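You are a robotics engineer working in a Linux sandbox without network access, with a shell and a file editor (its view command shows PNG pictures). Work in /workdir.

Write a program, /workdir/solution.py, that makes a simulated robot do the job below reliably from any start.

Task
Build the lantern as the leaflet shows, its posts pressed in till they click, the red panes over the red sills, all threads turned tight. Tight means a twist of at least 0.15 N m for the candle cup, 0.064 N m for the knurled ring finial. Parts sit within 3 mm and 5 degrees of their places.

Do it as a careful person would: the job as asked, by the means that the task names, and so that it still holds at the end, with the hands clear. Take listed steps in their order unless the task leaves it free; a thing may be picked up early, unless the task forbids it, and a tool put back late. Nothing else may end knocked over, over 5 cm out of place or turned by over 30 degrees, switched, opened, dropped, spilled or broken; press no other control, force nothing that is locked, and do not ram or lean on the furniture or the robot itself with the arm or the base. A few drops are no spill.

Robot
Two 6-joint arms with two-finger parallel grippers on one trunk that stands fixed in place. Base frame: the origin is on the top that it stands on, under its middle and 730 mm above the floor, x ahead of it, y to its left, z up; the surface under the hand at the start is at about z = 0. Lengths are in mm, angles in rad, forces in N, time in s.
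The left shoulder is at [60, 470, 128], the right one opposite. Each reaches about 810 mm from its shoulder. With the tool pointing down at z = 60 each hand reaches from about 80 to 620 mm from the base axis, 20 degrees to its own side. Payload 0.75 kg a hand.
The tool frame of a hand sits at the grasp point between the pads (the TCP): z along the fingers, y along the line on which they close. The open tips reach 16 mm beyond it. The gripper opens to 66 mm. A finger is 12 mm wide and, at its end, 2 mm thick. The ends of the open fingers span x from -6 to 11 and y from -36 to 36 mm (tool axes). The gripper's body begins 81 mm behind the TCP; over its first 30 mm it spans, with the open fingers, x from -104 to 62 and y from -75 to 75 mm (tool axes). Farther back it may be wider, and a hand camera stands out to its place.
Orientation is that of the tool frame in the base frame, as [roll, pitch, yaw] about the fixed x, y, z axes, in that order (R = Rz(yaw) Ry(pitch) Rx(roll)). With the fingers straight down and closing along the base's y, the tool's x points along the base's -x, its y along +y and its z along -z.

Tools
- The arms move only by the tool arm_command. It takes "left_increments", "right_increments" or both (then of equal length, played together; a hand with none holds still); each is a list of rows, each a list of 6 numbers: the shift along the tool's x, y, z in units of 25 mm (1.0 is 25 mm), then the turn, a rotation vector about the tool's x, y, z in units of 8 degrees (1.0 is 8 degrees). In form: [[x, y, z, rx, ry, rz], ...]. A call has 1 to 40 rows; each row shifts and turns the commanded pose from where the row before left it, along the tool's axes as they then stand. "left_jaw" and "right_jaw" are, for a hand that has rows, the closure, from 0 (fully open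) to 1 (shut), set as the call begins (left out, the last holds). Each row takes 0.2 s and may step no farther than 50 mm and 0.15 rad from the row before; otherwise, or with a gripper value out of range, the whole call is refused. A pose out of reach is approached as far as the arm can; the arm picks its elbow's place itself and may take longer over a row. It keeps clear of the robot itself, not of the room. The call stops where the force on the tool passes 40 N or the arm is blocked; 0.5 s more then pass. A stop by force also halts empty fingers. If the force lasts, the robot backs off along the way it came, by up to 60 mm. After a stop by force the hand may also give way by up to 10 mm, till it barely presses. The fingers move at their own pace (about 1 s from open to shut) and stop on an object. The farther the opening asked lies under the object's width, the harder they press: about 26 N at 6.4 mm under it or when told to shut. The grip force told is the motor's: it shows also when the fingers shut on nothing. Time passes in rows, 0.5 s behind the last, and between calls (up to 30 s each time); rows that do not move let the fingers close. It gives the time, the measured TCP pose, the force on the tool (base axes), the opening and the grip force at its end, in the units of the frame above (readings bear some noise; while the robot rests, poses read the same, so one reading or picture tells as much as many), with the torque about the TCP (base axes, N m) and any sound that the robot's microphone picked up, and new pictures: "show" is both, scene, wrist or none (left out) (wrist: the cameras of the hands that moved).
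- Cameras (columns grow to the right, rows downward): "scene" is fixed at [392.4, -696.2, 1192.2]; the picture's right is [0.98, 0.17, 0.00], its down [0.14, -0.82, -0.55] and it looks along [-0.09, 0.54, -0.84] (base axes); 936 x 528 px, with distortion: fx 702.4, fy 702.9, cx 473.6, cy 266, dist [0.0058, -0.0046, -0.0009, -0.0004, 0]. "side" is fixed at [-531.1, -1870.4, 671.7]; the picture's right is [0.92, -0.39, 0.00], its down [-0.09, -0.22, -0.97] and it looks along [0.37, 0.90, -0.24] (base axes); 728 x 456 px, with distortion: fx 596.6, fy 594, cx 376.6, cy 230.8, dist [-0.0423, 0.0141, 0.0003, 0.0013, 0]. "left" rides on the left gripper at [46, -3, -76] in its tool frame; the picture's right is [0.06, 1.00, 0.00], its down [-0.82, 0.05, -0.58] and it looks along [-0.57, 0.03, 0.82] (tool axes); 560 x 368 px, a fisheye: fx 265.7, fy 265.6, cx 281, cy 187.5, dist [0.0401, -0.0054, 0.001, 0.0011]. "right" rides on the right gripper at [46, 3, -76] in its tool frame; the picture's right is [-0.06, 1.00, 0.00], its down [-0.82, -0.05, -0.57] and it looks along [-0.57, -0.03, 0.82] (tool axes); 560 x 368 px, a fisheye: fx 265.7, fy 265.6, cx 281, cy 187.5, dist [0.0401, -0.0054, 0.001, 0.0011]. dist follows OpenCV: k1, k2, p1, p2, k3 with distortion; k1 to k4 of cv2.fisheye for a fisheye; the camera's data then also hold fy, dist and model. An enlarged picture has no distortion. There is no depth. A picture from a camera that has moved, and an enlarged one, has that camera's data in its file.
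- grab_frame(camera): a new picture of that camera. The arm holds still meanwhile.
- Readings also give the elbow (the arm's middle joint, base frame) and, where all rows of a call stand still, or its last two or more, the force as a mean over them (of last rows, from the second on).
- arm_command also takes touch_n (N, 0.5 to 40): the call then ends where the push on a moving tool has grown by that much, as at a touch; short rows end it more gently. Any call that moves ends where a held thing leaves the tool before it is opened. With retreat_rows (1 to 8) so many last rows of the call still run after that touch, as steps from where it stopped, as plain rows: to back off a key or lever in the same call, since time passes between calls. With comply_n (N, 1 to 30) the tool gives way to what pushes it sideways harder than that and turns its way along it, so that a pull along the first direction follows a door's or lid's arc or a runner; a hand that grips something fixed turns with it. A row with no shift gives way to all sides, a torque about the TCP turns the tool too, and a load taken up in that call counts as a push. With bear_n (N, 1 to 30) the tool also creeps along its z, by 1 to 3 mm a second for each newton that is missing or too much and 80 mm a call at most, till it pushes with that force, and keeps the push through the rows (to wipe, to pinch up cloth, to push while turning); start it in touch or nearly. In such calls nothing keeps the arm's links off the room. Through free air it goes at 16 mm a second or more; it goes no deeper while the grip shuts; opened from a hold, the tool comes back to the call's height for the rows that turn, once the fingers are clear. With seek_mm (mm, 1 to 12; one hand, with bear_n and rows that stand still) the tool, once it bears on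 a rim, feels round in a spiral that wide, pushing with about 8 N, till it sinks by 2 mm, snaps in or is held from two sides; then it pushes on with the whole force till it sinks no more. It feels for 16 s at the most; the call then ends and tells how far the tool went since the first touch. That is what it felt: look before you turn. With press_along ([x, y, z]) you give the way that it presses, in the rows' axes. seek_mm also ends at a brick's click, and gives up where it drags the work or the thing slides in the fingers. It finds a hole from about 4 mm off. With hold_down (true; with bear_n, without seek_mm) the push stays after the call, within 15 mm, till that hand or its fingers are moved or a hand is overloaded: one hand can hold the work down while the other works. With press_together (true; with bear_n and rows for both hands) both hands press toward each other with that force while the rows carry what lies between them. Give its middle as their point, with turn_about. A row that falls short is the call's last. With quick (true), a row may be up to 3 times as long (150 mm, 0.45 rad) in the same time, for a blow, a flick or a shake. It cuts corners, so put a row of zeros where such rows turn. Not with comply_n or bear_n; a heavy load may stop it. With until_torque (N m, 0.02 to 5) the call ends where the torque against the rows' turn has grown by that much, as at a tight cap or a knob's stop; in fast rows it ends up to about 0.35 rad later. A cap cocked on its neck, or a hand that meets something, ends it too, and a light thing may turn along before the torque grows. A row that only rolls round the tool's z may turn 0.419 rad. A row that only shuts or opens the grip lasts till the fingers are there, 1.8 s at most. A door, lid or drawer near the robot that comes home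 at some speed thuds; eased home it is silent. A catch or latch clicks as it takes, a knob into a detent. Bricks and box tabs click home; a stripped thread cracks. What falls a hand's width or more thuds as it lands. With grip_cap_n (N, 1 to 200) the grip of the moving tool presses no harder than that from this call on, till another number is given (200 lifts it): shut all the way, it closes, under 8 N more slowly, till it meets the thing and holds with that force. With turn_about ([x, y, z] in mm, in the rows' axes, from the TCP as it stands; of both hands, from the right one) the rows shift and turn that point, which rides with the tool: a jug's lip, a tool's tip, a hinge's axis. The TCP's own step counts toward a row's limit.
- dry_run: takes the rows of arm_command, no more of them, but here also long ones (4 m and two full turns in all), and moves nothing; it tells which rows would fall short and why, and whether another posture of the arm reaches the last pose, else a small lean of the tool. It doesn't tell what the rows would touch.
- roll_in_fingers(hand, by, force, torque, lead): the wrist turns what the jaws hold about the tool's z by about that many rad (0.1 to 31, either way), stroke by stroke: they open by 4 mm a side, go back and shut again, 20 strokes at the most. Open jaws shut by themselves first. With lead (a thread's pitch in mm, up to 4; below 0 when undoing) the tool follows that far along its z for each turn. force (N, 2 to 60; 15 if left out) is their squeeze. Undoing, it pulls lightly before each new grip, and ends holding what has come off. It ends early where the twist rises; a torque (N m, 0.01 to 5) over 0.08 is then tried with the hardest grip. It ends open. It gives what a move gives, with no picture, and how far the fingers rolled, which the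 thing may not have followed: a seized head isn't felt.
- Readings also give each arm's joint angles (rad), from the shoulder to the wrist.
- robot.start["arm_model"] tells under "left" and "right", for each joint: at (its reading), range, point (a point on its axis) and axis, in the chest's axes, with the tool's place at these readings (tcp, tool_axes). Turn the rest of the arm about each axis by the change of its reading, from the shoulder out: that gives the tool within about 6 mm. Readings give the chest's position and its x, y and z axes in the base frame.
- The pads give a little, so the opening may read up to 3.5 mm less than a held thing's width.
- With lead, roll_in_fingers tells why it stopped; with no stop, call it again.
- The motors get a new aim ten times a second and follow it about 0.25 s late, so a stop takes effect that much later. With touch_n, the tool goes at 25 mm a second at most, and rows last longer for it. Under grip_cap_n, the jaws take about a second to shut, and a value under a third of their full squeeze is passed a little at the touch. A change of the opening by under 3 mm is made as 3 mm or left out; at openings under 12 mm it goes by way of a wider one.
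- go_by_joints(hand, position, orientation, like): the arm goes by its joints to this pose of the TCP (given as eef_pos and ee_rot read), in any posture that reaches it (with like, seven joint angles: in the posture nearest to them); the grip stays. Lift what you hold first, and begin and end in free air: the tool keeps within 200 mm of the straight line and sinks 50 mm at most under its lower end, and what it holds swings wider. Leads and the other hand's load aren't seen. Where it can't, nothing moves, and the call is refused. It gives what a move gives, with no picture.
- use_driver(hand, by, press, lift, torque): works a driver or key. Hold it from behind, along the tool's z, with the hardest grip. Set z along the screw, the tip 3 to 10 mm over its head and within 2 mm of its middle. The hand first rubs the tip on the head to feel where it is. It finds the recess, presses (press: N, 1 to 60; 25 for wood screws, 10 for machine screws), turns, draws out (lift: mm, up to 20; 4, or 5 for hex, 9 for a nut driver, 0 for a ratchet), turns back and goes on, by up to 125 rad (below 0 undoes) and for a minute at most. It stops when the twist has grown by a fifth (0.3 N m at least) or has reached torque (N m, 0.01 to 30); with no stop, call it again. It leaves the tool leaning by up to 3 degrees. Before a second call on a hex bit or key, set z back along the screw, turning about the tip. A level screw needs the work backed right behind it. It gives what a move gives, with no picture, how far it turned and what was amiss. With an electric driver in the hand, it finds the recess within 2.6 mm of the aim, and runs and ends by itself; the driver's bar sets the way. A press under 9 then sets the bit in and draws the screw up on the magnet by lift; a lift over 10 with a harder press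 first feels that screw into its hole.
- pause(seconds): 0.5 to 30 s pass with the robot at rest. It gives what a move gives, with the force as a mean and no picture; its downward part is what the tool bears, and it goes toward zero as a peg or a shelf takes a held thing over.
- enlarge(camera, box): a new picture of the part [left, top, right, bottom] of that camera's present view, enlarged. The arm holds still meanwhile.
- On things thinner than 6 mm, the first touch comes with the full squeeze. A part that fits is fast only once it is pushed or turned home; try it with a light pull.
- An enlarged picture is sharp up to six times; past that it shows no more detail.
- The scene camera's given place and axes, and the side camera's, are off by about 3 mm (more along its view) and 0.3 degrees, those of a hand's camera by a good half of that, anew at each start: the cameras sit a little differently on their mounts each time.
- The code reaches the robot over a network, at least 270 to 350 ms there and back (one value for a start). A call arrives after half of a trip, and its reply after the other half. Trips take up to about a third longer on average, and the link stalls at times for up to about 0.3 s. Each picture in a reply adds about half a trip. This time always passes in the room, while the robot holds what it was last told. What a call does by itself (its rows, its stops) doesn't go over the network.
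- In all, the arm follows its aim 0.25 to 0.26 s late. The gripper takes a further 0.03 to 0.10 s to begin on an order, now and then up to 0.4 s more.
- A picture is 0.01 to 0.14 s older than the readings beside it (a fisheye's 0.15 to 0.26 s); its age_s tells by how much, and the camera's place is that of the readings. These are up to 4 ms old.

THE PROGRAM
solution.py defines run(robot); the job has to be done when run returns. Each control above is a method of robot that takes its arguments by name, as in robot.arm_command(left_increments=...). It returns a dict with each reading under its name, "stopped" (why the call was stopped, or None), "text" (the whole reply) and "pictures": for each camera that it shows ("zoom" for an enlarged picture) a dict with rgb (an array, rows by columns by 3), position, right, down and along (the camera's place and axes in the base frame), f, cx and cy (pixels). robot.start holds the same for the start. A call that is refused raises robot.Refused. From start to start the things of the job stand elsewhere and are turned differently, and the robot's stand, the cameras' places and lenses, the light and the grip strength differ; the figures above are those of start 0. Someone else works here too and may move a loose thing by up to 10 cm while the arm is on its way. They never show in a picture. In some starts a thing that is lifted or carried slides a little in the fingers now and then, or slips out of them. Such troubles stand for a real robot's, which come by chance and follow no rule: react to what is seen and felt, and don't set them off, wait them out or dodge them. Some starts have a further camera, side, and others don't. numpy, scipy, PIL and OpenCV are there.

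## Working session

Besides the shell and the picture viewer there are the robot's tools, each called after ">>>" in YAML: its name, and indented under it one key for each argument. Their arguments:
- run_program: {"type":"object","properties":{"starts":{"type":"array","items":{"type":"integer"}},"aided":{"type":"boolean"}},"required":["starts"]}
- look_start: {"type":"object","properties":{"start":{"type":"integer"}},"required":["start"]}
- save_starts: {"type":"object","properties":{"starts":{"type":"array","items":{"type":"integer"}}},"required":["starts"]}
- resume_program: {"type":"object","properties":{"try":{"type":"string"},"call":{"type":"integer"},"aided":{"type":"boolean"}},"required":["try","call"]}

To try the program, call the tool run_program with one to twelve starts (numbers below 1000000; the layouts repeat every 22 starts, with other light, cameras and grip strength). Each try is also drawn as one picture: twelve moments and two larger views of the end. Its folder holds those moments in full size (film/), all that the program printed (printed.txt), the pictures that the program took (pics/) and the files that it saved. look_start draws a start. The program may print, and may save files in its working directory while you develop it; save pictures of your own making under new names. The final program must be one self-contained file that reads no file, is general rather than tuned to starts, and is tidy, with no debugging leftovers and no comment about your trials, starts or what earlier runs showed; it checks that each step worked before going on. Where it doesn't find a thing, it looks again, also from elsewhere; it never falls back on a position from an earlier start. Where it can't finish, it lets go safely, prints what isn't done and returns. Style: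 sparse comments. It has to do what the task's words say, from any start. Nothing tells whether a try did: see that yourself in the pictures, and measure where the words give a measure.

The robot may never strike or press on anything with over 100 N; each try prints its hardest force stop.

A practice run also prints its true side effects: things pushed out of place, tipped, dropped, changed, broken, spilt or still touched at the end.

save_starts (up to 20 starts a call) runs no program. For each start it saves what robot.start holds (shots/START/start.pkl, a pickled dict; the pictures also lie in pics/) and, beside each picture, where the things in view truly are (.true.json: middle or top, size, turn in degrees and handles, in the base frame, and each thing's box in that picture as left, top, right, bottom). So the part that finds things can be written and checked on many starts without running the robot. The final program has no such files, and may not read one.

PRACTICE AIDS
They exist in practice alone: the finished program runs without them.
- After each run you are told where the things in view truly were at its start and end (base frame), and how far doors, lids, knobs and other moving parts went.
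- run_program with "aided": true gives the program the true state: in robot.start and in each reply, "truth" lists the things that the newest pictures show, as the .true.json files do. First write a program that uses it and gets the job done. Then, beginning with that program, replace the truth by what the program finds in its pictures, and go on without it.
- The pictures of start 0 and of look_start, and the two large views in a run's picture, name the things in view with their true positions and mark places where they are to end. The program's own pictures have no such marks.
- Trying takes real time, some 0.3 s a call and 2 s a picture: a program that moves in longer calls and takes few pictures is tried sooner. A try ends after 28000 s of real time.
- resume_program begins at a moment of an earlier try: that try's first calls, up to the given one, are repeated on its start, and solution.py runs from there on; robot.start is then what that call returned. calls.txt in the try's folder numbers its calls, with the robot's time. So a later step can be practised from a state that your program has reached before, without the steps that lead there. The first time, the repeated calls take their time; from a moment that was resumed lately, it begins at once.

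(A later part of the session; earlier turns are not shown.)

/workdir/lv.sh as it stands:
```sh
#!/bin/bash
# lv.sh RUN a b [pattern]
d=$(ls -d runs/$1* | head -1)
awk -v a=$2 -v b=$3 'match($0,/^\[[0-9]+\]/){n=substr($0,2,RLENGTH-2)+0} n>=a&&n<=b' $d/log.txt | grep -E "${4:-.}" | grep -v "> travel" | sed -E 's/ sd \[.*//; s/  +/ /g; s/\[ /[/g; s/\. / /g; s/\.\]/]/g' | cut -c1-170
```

View /workdir/v/a.png

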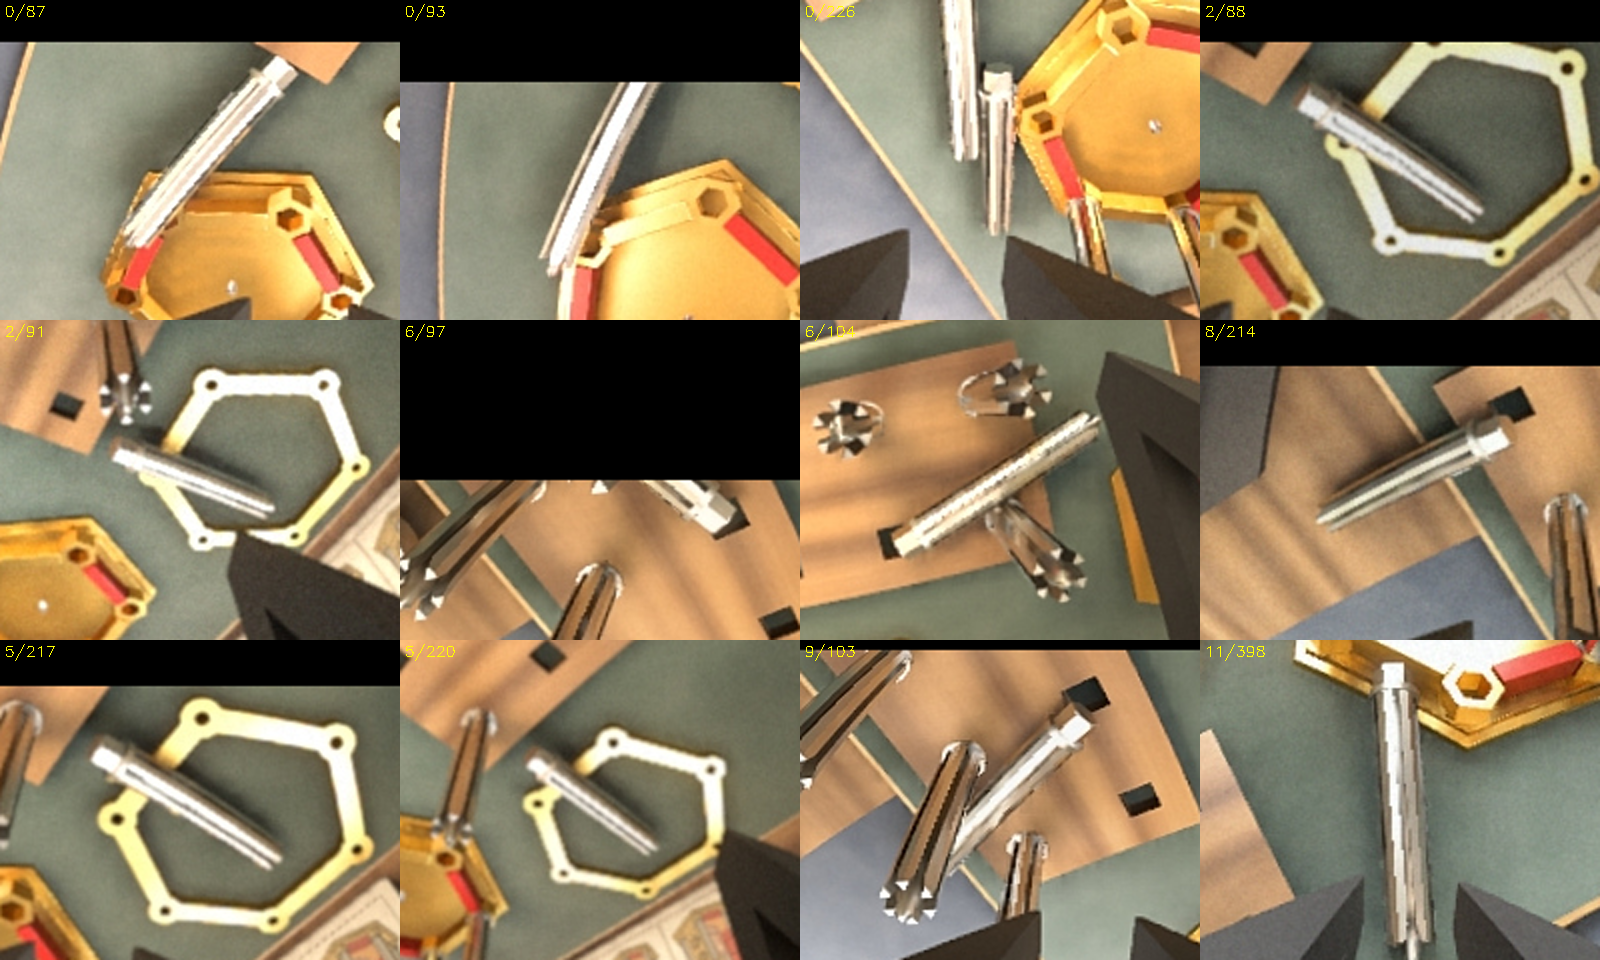

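```bash
cd /workdir && for a in "4 240 262" "6 420 440" "7 278 300" "11 186 210"; do set -- $a; echo "== $1"; ./lv.sh 025_start$1 $2 $3 '!!|=take|=grip|> take|sight_in |> search|lay_out|> bring|fit POST' | cut -c1-140; done
```

```text
== 4
[242] fit POST score 0.72/0.26 n 408 x [5.3 -5.8 -3.1 -0.5 -1.5 -2.3]
[245] fit POST score 0.75/0.52 n 507 x [-1.6 0.7 1 -18.7 -19.3 -0 ]
[248] =grip right (0,) 17.8
[249] !! right stopped: stopped in row 7 (right hand): the held thing left the tool; the commanded pose is now the measured one heard: None
[250] =grip left (54.0,) 54.2
[253] =grip right (18.0,) 17.8
[255] > search 
[262] > take post left 
== 6
[422] fit POST score 0.80/0.77 n 258 x [0.3 0.2 0.9 0 -0 -0.4]
[424] fit POST score 0.87/0.84 n 303 x [0.1 -0.3 -0.1 0.1 0.4 0.2]
[426] =grip left (0,) 17.4
[427] !! left stopped: stopped in row 8 (left hand): the held thing left the tool; the commanded pose is now the measured one heard: None
[429] =grip left (18.0,) 18.0
[433] > sight_in post 
[435] fit POST score 0.14/0.10 n 658 x [-0.4 0.1 0.3 0.2 -0.1 1 ]
[435] =sight_in post False False
[435] > search 
== 7
[279] > take post left 
[281] fit POST score 0.85/0.80 n 213 x [-0 -0.1 0.4 0.1 0.7 0.5]
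[283] fit POST score 0.85/0.81 n 244 x [-0.1 0.1 0.3 -0 -0.1 -0.4]
[285] !! left stopped: stopped in row 9 (left hand): the force on the tool passed its limit at 40 N (the readings are from after the stop); 
[286] =grip left (54.5,) 54.4
[288] > search 
[294] > take post left 
[296] fit POST score 0.85/0.81 n 222 x [-0.3 -0.1 0 0.1 -0.1 -0.1]
[298] fit POST score 0.89/0.84 n 271 x [0.1 -0 0.2 0 -0.1 0.1]
[300] =grip left (0,) 17.6
== 11
[186] fit POST score 0.89/0.78 n 787 x [0.7 1.5 -0.3 0.1 -0 -0.1]
[186] =sight_in post True [0.2 0.2 0.3 0.1 -0 -0.1]
[186] > take post left 
[188] fit POST score 0.76/0.70 n 216 x [0.1 -0.5 1 0.2 0.4 0.2]
[190] fit POST score 0.83/0.79 n 262 x [0.3 -0.1 0.1 0.2 -0 -0.5]
[193] =grip left (0,) 17.6
[194] !! left stopped: stopped in row 7 (left hand): the held thing left the tool; the commanded pose is now the measured one heard: None
[196] =grip left (18.0,) 18.1
[198] > sight_in post 
[200] fit POST score 0.94/0.87 n 616 x [-0.5 0.7 -0.4 -0.7 0.1 1.1]
[200] =sight_in post True [-0.7 -0.2 -0.6 -0.7 0.1 1.1]
[200] > take post left 
[202] fit POST score 0.80/0.75 n 214 x [0.3 -0.1 0.6 0.6 -0.1 -0.6]
[204] fit POST score 0.82/0.77 n 258 x [0.2 -0.2 -0.1 0.1 -0.1 0 ]
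[206] =grip left (0,) 17.6
[208] fit POST score 0.85/0.76 n 277 x [-0.4 -0.1 -0.2 -0.1 0 -0.1]
[208] =take post left lean 20 w 17.6 hold [0.2 0.2 1.1 -0.1 -0.1 0.1]
[210] =grip left (27.6,) 27.5
```

```bash
cd /workdir && ./lv.sh 025_start2 259 353 '!!|=take|=grip|> take|sight_in |> search|lay_out|> bring|fit POST|set_down|press_home|SEEN|DROP|> free' | sed 's/stopped: stopped in/ST/; s/: the force on.*//' | cut -c1-130 | head -70
```

```text
[259] fit POST score 0.91/0.76 n 780 x [0.2 0.4 0.2 0.3 -0.3 0.1]
[259] =sight_in post True [0.3 0.4 0.4 0.3 -0.3 0.1]
[259] > lay_out post 
[259] > take post left 
[261] fit POST score 0.85/0.48 n 430 x [-0.1 -0.5 -0.1 2 0.4 -0.4]
[263] fit POST score 0.88/0.53 n 491 x [0.1 -0 -0 -0.7 0.1 0.1]
[265] =grip left (0,) 17.6
[267] fit POST score 0.82/0.69 n 480 x [0.8 0.2 -0.2 -0.1 -0.4 -1.2]
[267] =take post left lean 70 w 17.6 hold [0.3 0.2 -0.8 -0.2 -0 0.2]
[267] > set_down left 
[267] > bring left 
[270] fit POST score 0.86/0.64 n 480 x [-0.6 -0.5 -0.2 -0.4 0.6 0.2]
[272] fit POST score 0.85/0.52 n 480 x [-0.1 -0.1 0 -0.1 0.2 0 ]
[276] =grip left (35.6,) 35.6
[277] > take post left 
[279] fit POST score 0.72/0.66 n 226 x [0.8 0.2 -0.7 0.2 0.1 -0.4]
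[282] fit POST score 0.77/0.69 n 274 x [0 -0.4 -0.4 0.1 -0 0.3]
[285] =grip left (0,) 17.6
[287] fit POST score 0.79/0.72 n 279 x [-0.9 0.5 0.5 0.3 0.5 0 ]
[287] =take post left lean 20 w 17.6 hold [-1.3 -0.9 -1.1 0.5 -0.5 -0.2]
[288] DROP post 0 [151 -60 86]
[289] =grip left (27.6,) 27.4
[291] > free left
[292] > free right
[293] > bring left 
[297] fit POST score 0.81/0.17 n 341 x [4 4.3 -1.4 3.2 -1.1 2.7]
[297] SEEN post [-2.4 -3 32.7 -0 0.7 0.4] +- [1.2 1.4 0.9] from [0.6 0.7 -0.4] F [2 -2 13]
[304] !! left ST row 6 (left hand)
[304] > free left
[305] =grip left (0,) 5.0
[305] > free right
[306] > bring left 
[309] fit POST score 0.81/0.12 n 381 x [-1.3 1.7 -1.8 0.4 -2 2.2]
[309] SEEN post [-0.2 -0.3 27.8 -0.2 0.2 -0.1] +- [1.2 1.4 0.9] from [0.6 0.7 -0.4] F [-4 5 28]
[319] fit POST score 0.77/0.12 n 456 x [2.3 -3.1 -0.7 0 -0.9 1.9]
[319] SEEN post [5.6 0.2 26.1 0.2 -2 1.4] +- [0.5 0.8 0.7] from [0.3 0.7 -0.7] F [-3 4 14]
[328] fit POST score 0.75/0.17 n 510 x [1.5 -1.7 -1.6 0.8 1 1.3]
[328] SEEN post [3.7 -4.3 24.9 -1.2 -1 0.5] +- [0.4 0.7 0.7] from [0.3 0.7 -0.7] F [-0 1 36]
[330] !! left ST row 8 (left hand)
[330] > free left
[331] =grip left (0,) 5.0
[331] > free right
[332] > set_down left 
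[332] > bring left 
[334] !! left ST row 3 (left hand)
[334] ! trouble in set_down the left arm was stopped in row 3 (left hand)
[334] > free left
[335] =grip left (0,) 5.0
[335] > set_down left 
[335] > bring left 
[336] !! left ST row 4 (left hand)
[336] ! trouble in set_down the left arm was stopped in row 4 (left hand)
[336] > free left
[337] =grip left (0,) 5.0
[337] > set_down left 
[337] > bring left 
[338] !! left ST row 4 (left hand)
[338] ! trouble in set_down the left arm was stopped in row 4 (left hand)
[338] > free left
[339] =grip left (0,) 5.0
[339] > set_down left 
[339] > bring left 
[340] !! left ST row 4 (left hand)
[340] ! trouble in set_down the left arm was stopped in row 4 (left hand)
[340] > free left
[341] =grip left (0,) 5.0
[341] > set_down left 
[341] > bring left 
[342] !! left ST row 4 (left hand)
[342] ! trouble in set_down the left arm was stopped in row 4 (left hand)
```

```bash
cd /workdir && F='!!|=take|=grip|> take|=sight_in |> search|lay_out|> bring|fit P|set_down|press_home|SEEN|DROP|=enters|! trouble in mount'; for a in "7 340 420" "8 586 616"; do set -- $a; echo "== $1"; ./lv.sh 025_start$1 $2 $3 "$F" | sed 's/stopped: stopped in/ST/; s/: the force on.*//' | cut -c1-120 | head -32; done
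```

```text
== 7
[340] DROP post 0 [264 221 107]
[341] =grip left (27.6,) 27.5
[343] ! trouble in mount the post slipped
[345] > bring left 
[349] fit POST score 0.79/0.13 n 432 x [12.5 9.3 2.3 4.9 -8.2 0.4]
[349] SEEN post [-8.3 15.9 26.6 8.4 4.7 -0.2] +- [1.2 1.4 0.9] from [0.6 0.7 -0.5] F [-3 4 -1]
[359] fit POST score 0.21/0.14 n 482 x [0.5 0.4 -0.4 -0.5 1 -1.4]
[359] fit POST score 0.78/0.16 n 504 x [17.3 16 -4.9 8.2 -9.2 13.9]
[361] fit POST score 0.18/0.12 n 448 x [0.6 -0.1 -0.2 -1.4 1.3 -3.2]
[361] fit POST score 0.78/0.10 n 557 x [17.8 14.2 -5 4 -11.7 13.4]
[362] fit POST score 0.18/0.09 n 445 x [0.5 -0.1 -0.2 1.1 2.1 -3.1]
[362] fit POST score 0.79/0.08 n 558 x [17.4 14.7 -4.2 4.9 -11.3 13.8]
[362] ! trouble in mount the post cannot be seen at its place
[363] =grip left (0,) 4.8
[364] > bring left 
[367] fit POST score 0.60/0.15 n 474 x [13.8 6.2 -1.1 3.2 -7.4 1.5]
[367] fit POST score 0.66/0.62 n 682 x [12.1 15.5 -16.8 5.3 -6.6 -4.4]
[367] SEEN post [-16.8 13.9 3.5 8.3 7.1 -2.4] +- [2.7 1 1.7] from [0.8 0.3 -0.5] F [-2 2 10]
[378] fit POST score 0.60/0.16 n 546 x [2.2 7.7 -0.4 6.5 5 -0.5]
[378] fit POST score 0.72/0.68 n 492 x [10.7 3.2 2.1 1.9 -4.2 -0.9]
[378] SEEN post [-2.5 9.8 18.9 3.9 1.3 -0.9] +- [1.3 2.6 2.3] from [0.3 0.7 -0.7] F [-2 1 -1]
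[384] fit POST score 0.63/0.60 n 514 x [3.3 -0.4 -2.6 -0.9 -1.5 0.6]
[384] fit POST score 0.67/0.44 n 529 x [3.4 0.8 -3.3 3 0.1 4.5]
[384] SEEN post [2.8 2.5 14 0.7 -0.8 -0 ] +- [0.5 0.3 0.4] from [0.8 0.2 -0.5] F [-1 1 -0]
[387] fit POST score 0.62/0.59 n 499 x [-0.8 1.5 1.2 -0.3 -0.4 0.5]
[387] fit POST score 0.66/0.50 n 516 x [-0.1 0.8 1.4 -0.4 -0.1 4.5]
[387] SEEN post [0.8 -0.5 16.5 0.1 -0.5 -0.1] +- [0.5 0.3 0.4] from [0.8 0.2 -0.5] F [-2 2 -1]
[389] fit POST score 0.62/0.58 n 549 x [3.1 2.7 0.1 2 -1.2 0.4]
[389] fit POST score 0.65/0.37 n 584 x [2.4 6.4 1.5 4.2 -0.6 3.8]
[389] SEEN post [0 0.5 10 1.6 0.7 0.4] +- [0.8 0.3 0.6] from [0.8 0.2 -0.5] F [-3 3 11]
[389] =enters post False
[392] fit POST score 0.66/0.60 n 517 x [1.4 -4.7 -1.7 -1.1 -0.3 2.6]
== 8
[586] > lay_out post 
[586] > take post left 
[588] fit POST score 0.89/0.51 n 315 x [-0.6 -0.8 -3 -0.3 -1 0.5]
[590] fit POST score 0.89/0.69 n 360 x [0.3 -0.6 -0.6 -0 -0.5 0 ]
[595] =grip left (0,) 17.4
[597] fit POST score 0.82/0.76 n 320 x [-0.2 1.5 -0.6 0.6 0.5 2.6]
[597] =take post left lean 90 w 17.1 hold [1.2 0.2 6.5 1.2 -0.2 -0.5]
[597] > set_down left 
[597] > bring left 
[599] fit POST score 0.85/0.77 n 339 x [-0.1 -0.5 -0.7 1 -0.1 -0.4]
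[601] fit POST score 0.85/0.75 n 338 x [-0 0 0 0 -0 -0]
[603] =grip left (35.1,) 35.3
[604] > take post left 
[607] fit POST score 0.76/0.57 n 283 x [3.3 1.2 -5.9 -2.1 38.3 -0.7]
[610] fit POST score 0.73/0.64 n 330 x [2.4 -0.1 -0.1 0.1 -33.3 1.6]
[615] !! left ST row 1 (left hand)
[615] ! trouble in mount the left arm was stopped in row 1 (left hand)
[616] =grip left (45.6,) 45.6
```

```bash
cd /workdir && F='!!|=take|=grip|> take|=sight_in |> search|lay_out|hand_over|> bring|fit P|set_down|SEEN|DROP|=enters|! trouble in mount|settle'; for a in "4 385 425" "5 490 530"; do set -- $a; echo "== $1"; ./lv.sh 025_start$1 $2 $3 "$F" | sed 's/stopped: stopped in/ST/; s/: the force on.*//' | cut -c1-120 | head -24; done; export OMP_NUM_THREADS=1;  python runv.py 025_start5 "[478,479,502,504,521,523]" "cols=3,w=560,kit=False"
```

```text
== 4
[385] DROP red pane 0 [249 -155 107]
[386] =grip left (11.0,) 10.8
[388] ! trouble in mount the red pane slipped
[390] =grip left (18.0,) 17.8
[396] fit PANE score 0.61/0.32 n 180 x [-0.6 -0.4 -7.2 0.9 1.9 -1.6]
[396] =sight_in red pane True [-2.1 0.8 -7.7 0.9 1.9 -1.6]
[396] > take red pane left 
[398] fit PANE score 0.71/0.03 n 74 x [-0.1 1.9 0.1 -0.4 -2.2 -0.5]
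[400] fit PANE score 0.80/0.00 n 82 x [0.1 0.5 -0 -0 0.1 -0.2]
[401] settle calls 0 left [0.2 1.2 -1.1 0.3 -0.4 0.1]
[402] =grip left (0,) 1.0
[404] =take red pane left lean 40 w 1.0 hold [-1.2 0 0 0 -0.2 -0 ]
[404] > bring left 
[408] fit PANE score 0.38/0.31 n 179 x [1.9 5.1 1.4 1.1 -0.4 -0.6]
[408] fit PANE score 0.38/0.34 n 222 x [0.2 2 2.5 2.9 -0.9 0.1]
[409] fit PANE score 0.42/0.36 n 174 x [2.9 5.2 2.3 1.8 0.2 -0.8]
[409] fit PANE score 0.37/0.32 n 229 x [7.1 5.1 -3.6 8.9 -1.8 0.3]
[410] fit PANE score 0.39/0.33 n 176 x [1.7 5.1 2 0.8 -0.5 -0 ]
[410] fit PANE score 0.36/0.32 n 225 x [2.5 4.9 0.1 8.7 -0.7 0.2]
[410] ! trouble in mount the red pane cannot be seen at its place
[411] =grip left (0,) 1.0
[414] fit PANE score 0.40/0.35 n 173 x [1.4 5.7 2.8 2.3 0.3 -0.6]
[414] fit PANE score 0.35/0.32 n 223 x [1.1 3 0.8 5.1 0.4 0.9]
[415] fit PANE score 0.38/0.34 n 176 x [-1.2 -4.4 2.4 -2 -0.1 0.2]
== 5
[502] > hand_over brass pane 
[502] > take brass pane right 
[504] fit PANE score 0.71/0.39 n 124 x [-0.1 -0.8 -2.4 -1 -0.6 0.3]
[506] fit PANE score 0.71/0.38 n 147 x [0.2 0.1 0.3 0 -0.2 0 ]
[507] settle calls 0 left [-0.2 1.1 0.1 -0.1 -0.1 -0.2]
[509] =grip right (0,) 0.0
[509] ! trouble in hand_over the fingers missed the brass pane
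[509] ! trouble in mount the fingers missed the brass pane
[510] =grip right (18.0,) 15.2
[512] > search 
[519] > hand_over brass pane 
[519] > take brass pane right 
[521] fit PANE score 0.75/0.36 n 98 x [1.3 -1 1 1 0.4 0.3]
[524] fit PANE score 0.68/0.33 n 133 x [0.1 -0.2 -0 0.4 0.1 0 ]
[525] settle calls 0 left [0.1 -0.2 -0.8 0.2 -0 -0.1]
[527] =grip right (0,) 0.0
[527] ! trouble in hand_over the fingers missed the brass pane
[527] ! trouble in mount the fingers missed the brass pane
[528] =grip right (18.0,) 16.0
[530] > search 
```

View /workdir/v/a.png

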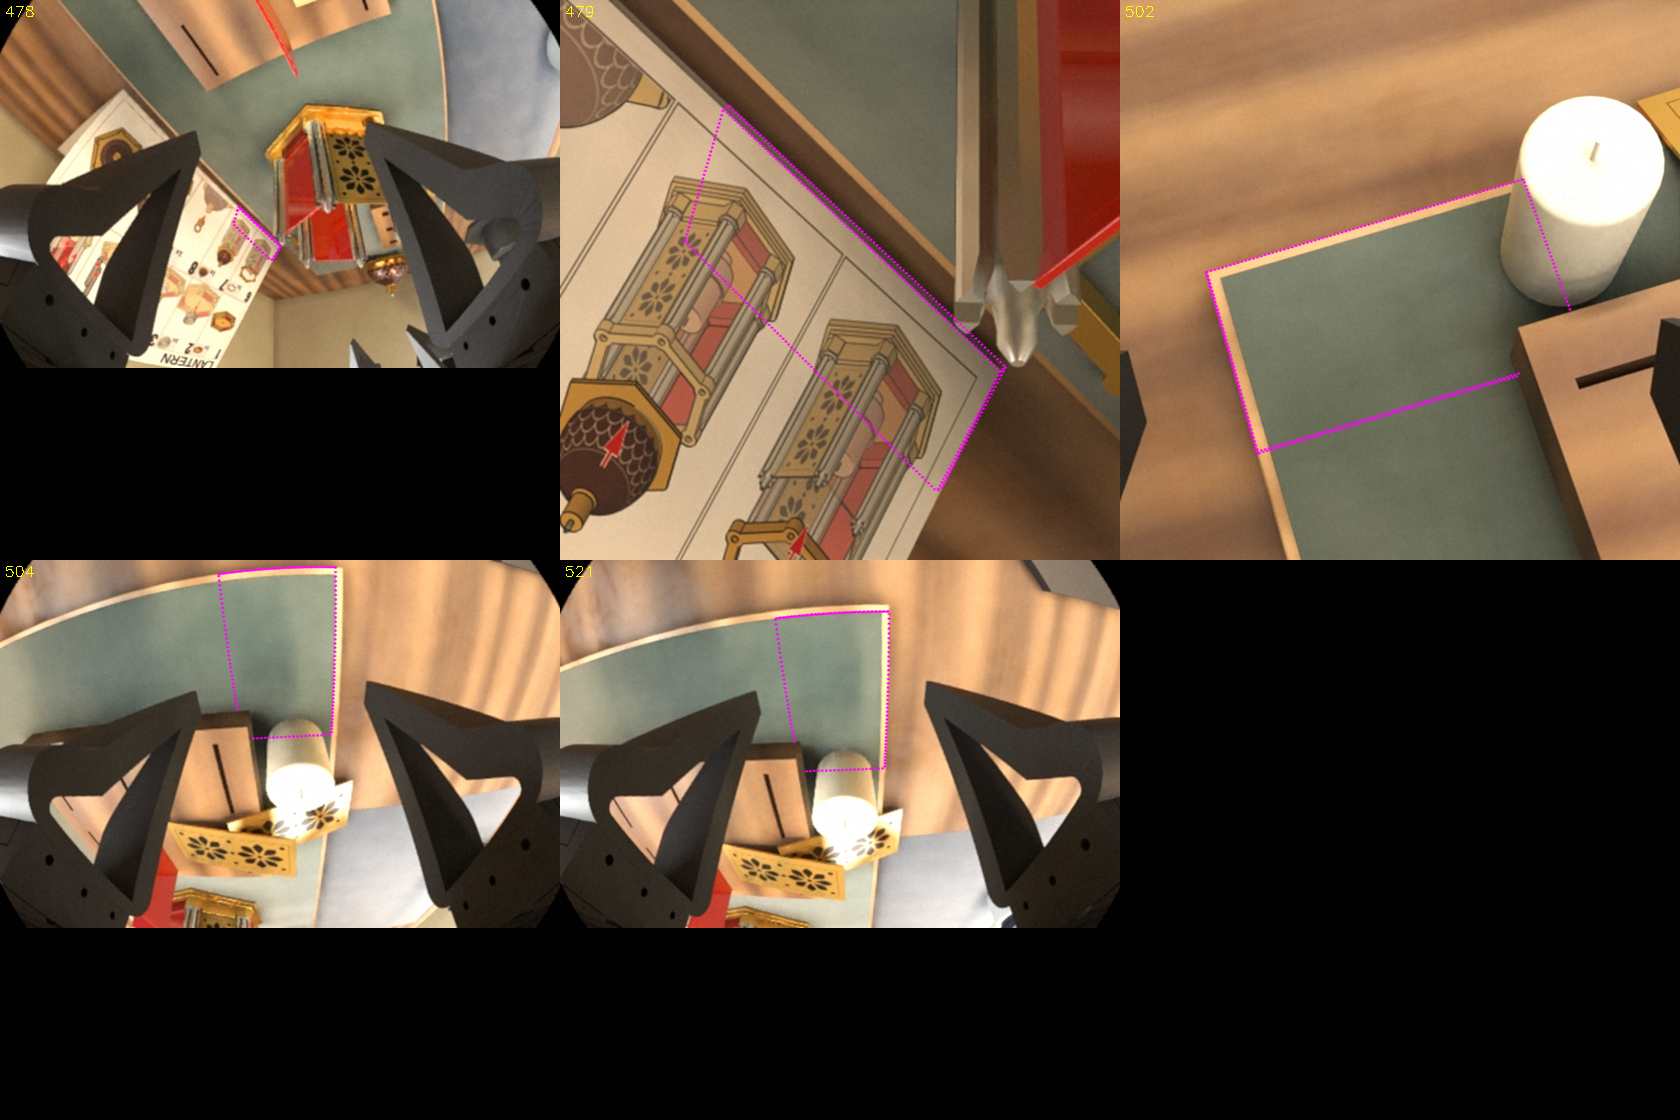

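```bash
cd /workdir && export OMP_NUM_THREADS=1;  python runv.py 025_start4 "[394,396,398,400,408,409]" "cols=3,w=500,kit=False"; ./lv.sh 020_start61 619 640 "fit PANE|sight_in"; ./lv.sh 025_start4 629 656 "guess|confirm"; ./lv.sh 025_start4 699 727 "guess|confirm"
```

```text
[623] > sight_in red pane 
[625] fit PANE score 0.81/0.52 n 227 x [1 -0.7 -0.8 -0.6 0.6 -0.1]
[625] =sight_in red pane True [0.3 -1.4 -0.6 -0.6 0.6 -0.1]
[627] fit PANE score 0.72/0.24 n 72 x [-0.6 0.3 0.1 0.4 -0.4 0.2]
[630] fit PANE score 0.70/0.29 n 85 x [-0.2 0.5 0.2 0.1 0 -0.3]
[638] fit PANE score 0.95/0.81 n 186 x [1.6 0.1 -7 0.2 0 -0.9]
[631] guesses brass pane 0.41/0.72[422, -520, 12] 0.35/0.70[435, -532, 3]
[632] guesses brass pane 0.28/0.39[439, -534, 3] 0.27/0.33[437, -531, 14]
[633] guesses brass pane 0.34/0.54[424, -521, 11] 0.27/0.46[439, -533, 12]
[635] guesses brass pane 0.46/0.60[417, -352, 33] 0.46/0.66[418, -411, 24]
[636] guesses brass pane 0.50/0.67[417, -351, 41] 0.47/0.56[421, -352, 32]
[637] guesses brass pane 0.28/0.50[420, -411, 21] 0.26/0.49[416, -410, 38]
[637] > confirm right brass pane 
[640] guesses brass pane 0.31/0.49[435, -352, 10] 0.30/0.39[439, -358, 13]
[642] guesses brass pane 0.47/0.68[216, -334, 21] 0.44/0.69[397, -352, 41]
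[643] guesses brass pane 0.58/0.70[216, -334, 21] 0.55/0.69[220, -334, 33]
[644] guesses brass pane 0.58/0.74[399, -352, 40] 0.55/0.67[399, -349, 41]
[644] > confirm right brass pane 
[647] guesses brass pane 0.57/0.68[209, -329, 11] 0.36/0.50[210, -326, 12]
[701] guesses red pane 0.34/0.62[247, -75, 33] 0.33/0.79[524, 97, 49]
[702] guesses red pane 0.23/0.49[245, -75, 42] 0.23/0.47[243, -78, 50]
[703] guesses red pane 0.45/0.75[538, 114, 40] 0.39/0.73[536, 111, 42]
[703] > confirm right red pane 
[706] guesses red pane 0.37/0.47[556, 125, 40] 0.32/0.60[548, 131, 41]
[708] guesses red pane 0.59/0.84[526, -145, 22] 0.31/0.61[415, 202, 12]
[709] guesses red pane 0.72/0.93[537, -139, 37] 0.46/0.63[537, -146, 24]
[709] > confirm right red pane 
[712] guesses red pane 0.15/0.48[542, -149, 42] 0.10/0.88[539, -154, 22]
[714] guesses red pane 0.67/0.83[140, -215, 2] 0.64/0.81[140, -215, 2]
[715] guesses red pane 0.33/0.60[142, -214, 7] 0.25/0.42[146, -202, 19]
[716] guesses red pane 0.58/0.64[236, -129, 36] 0.55/0.65[235, -129, 32]
[716] > confirm right red pane 
[719] guesses red pane 0.45/0.67[231, -113, 13] 0.44/0.66[231, -113, 13]
```

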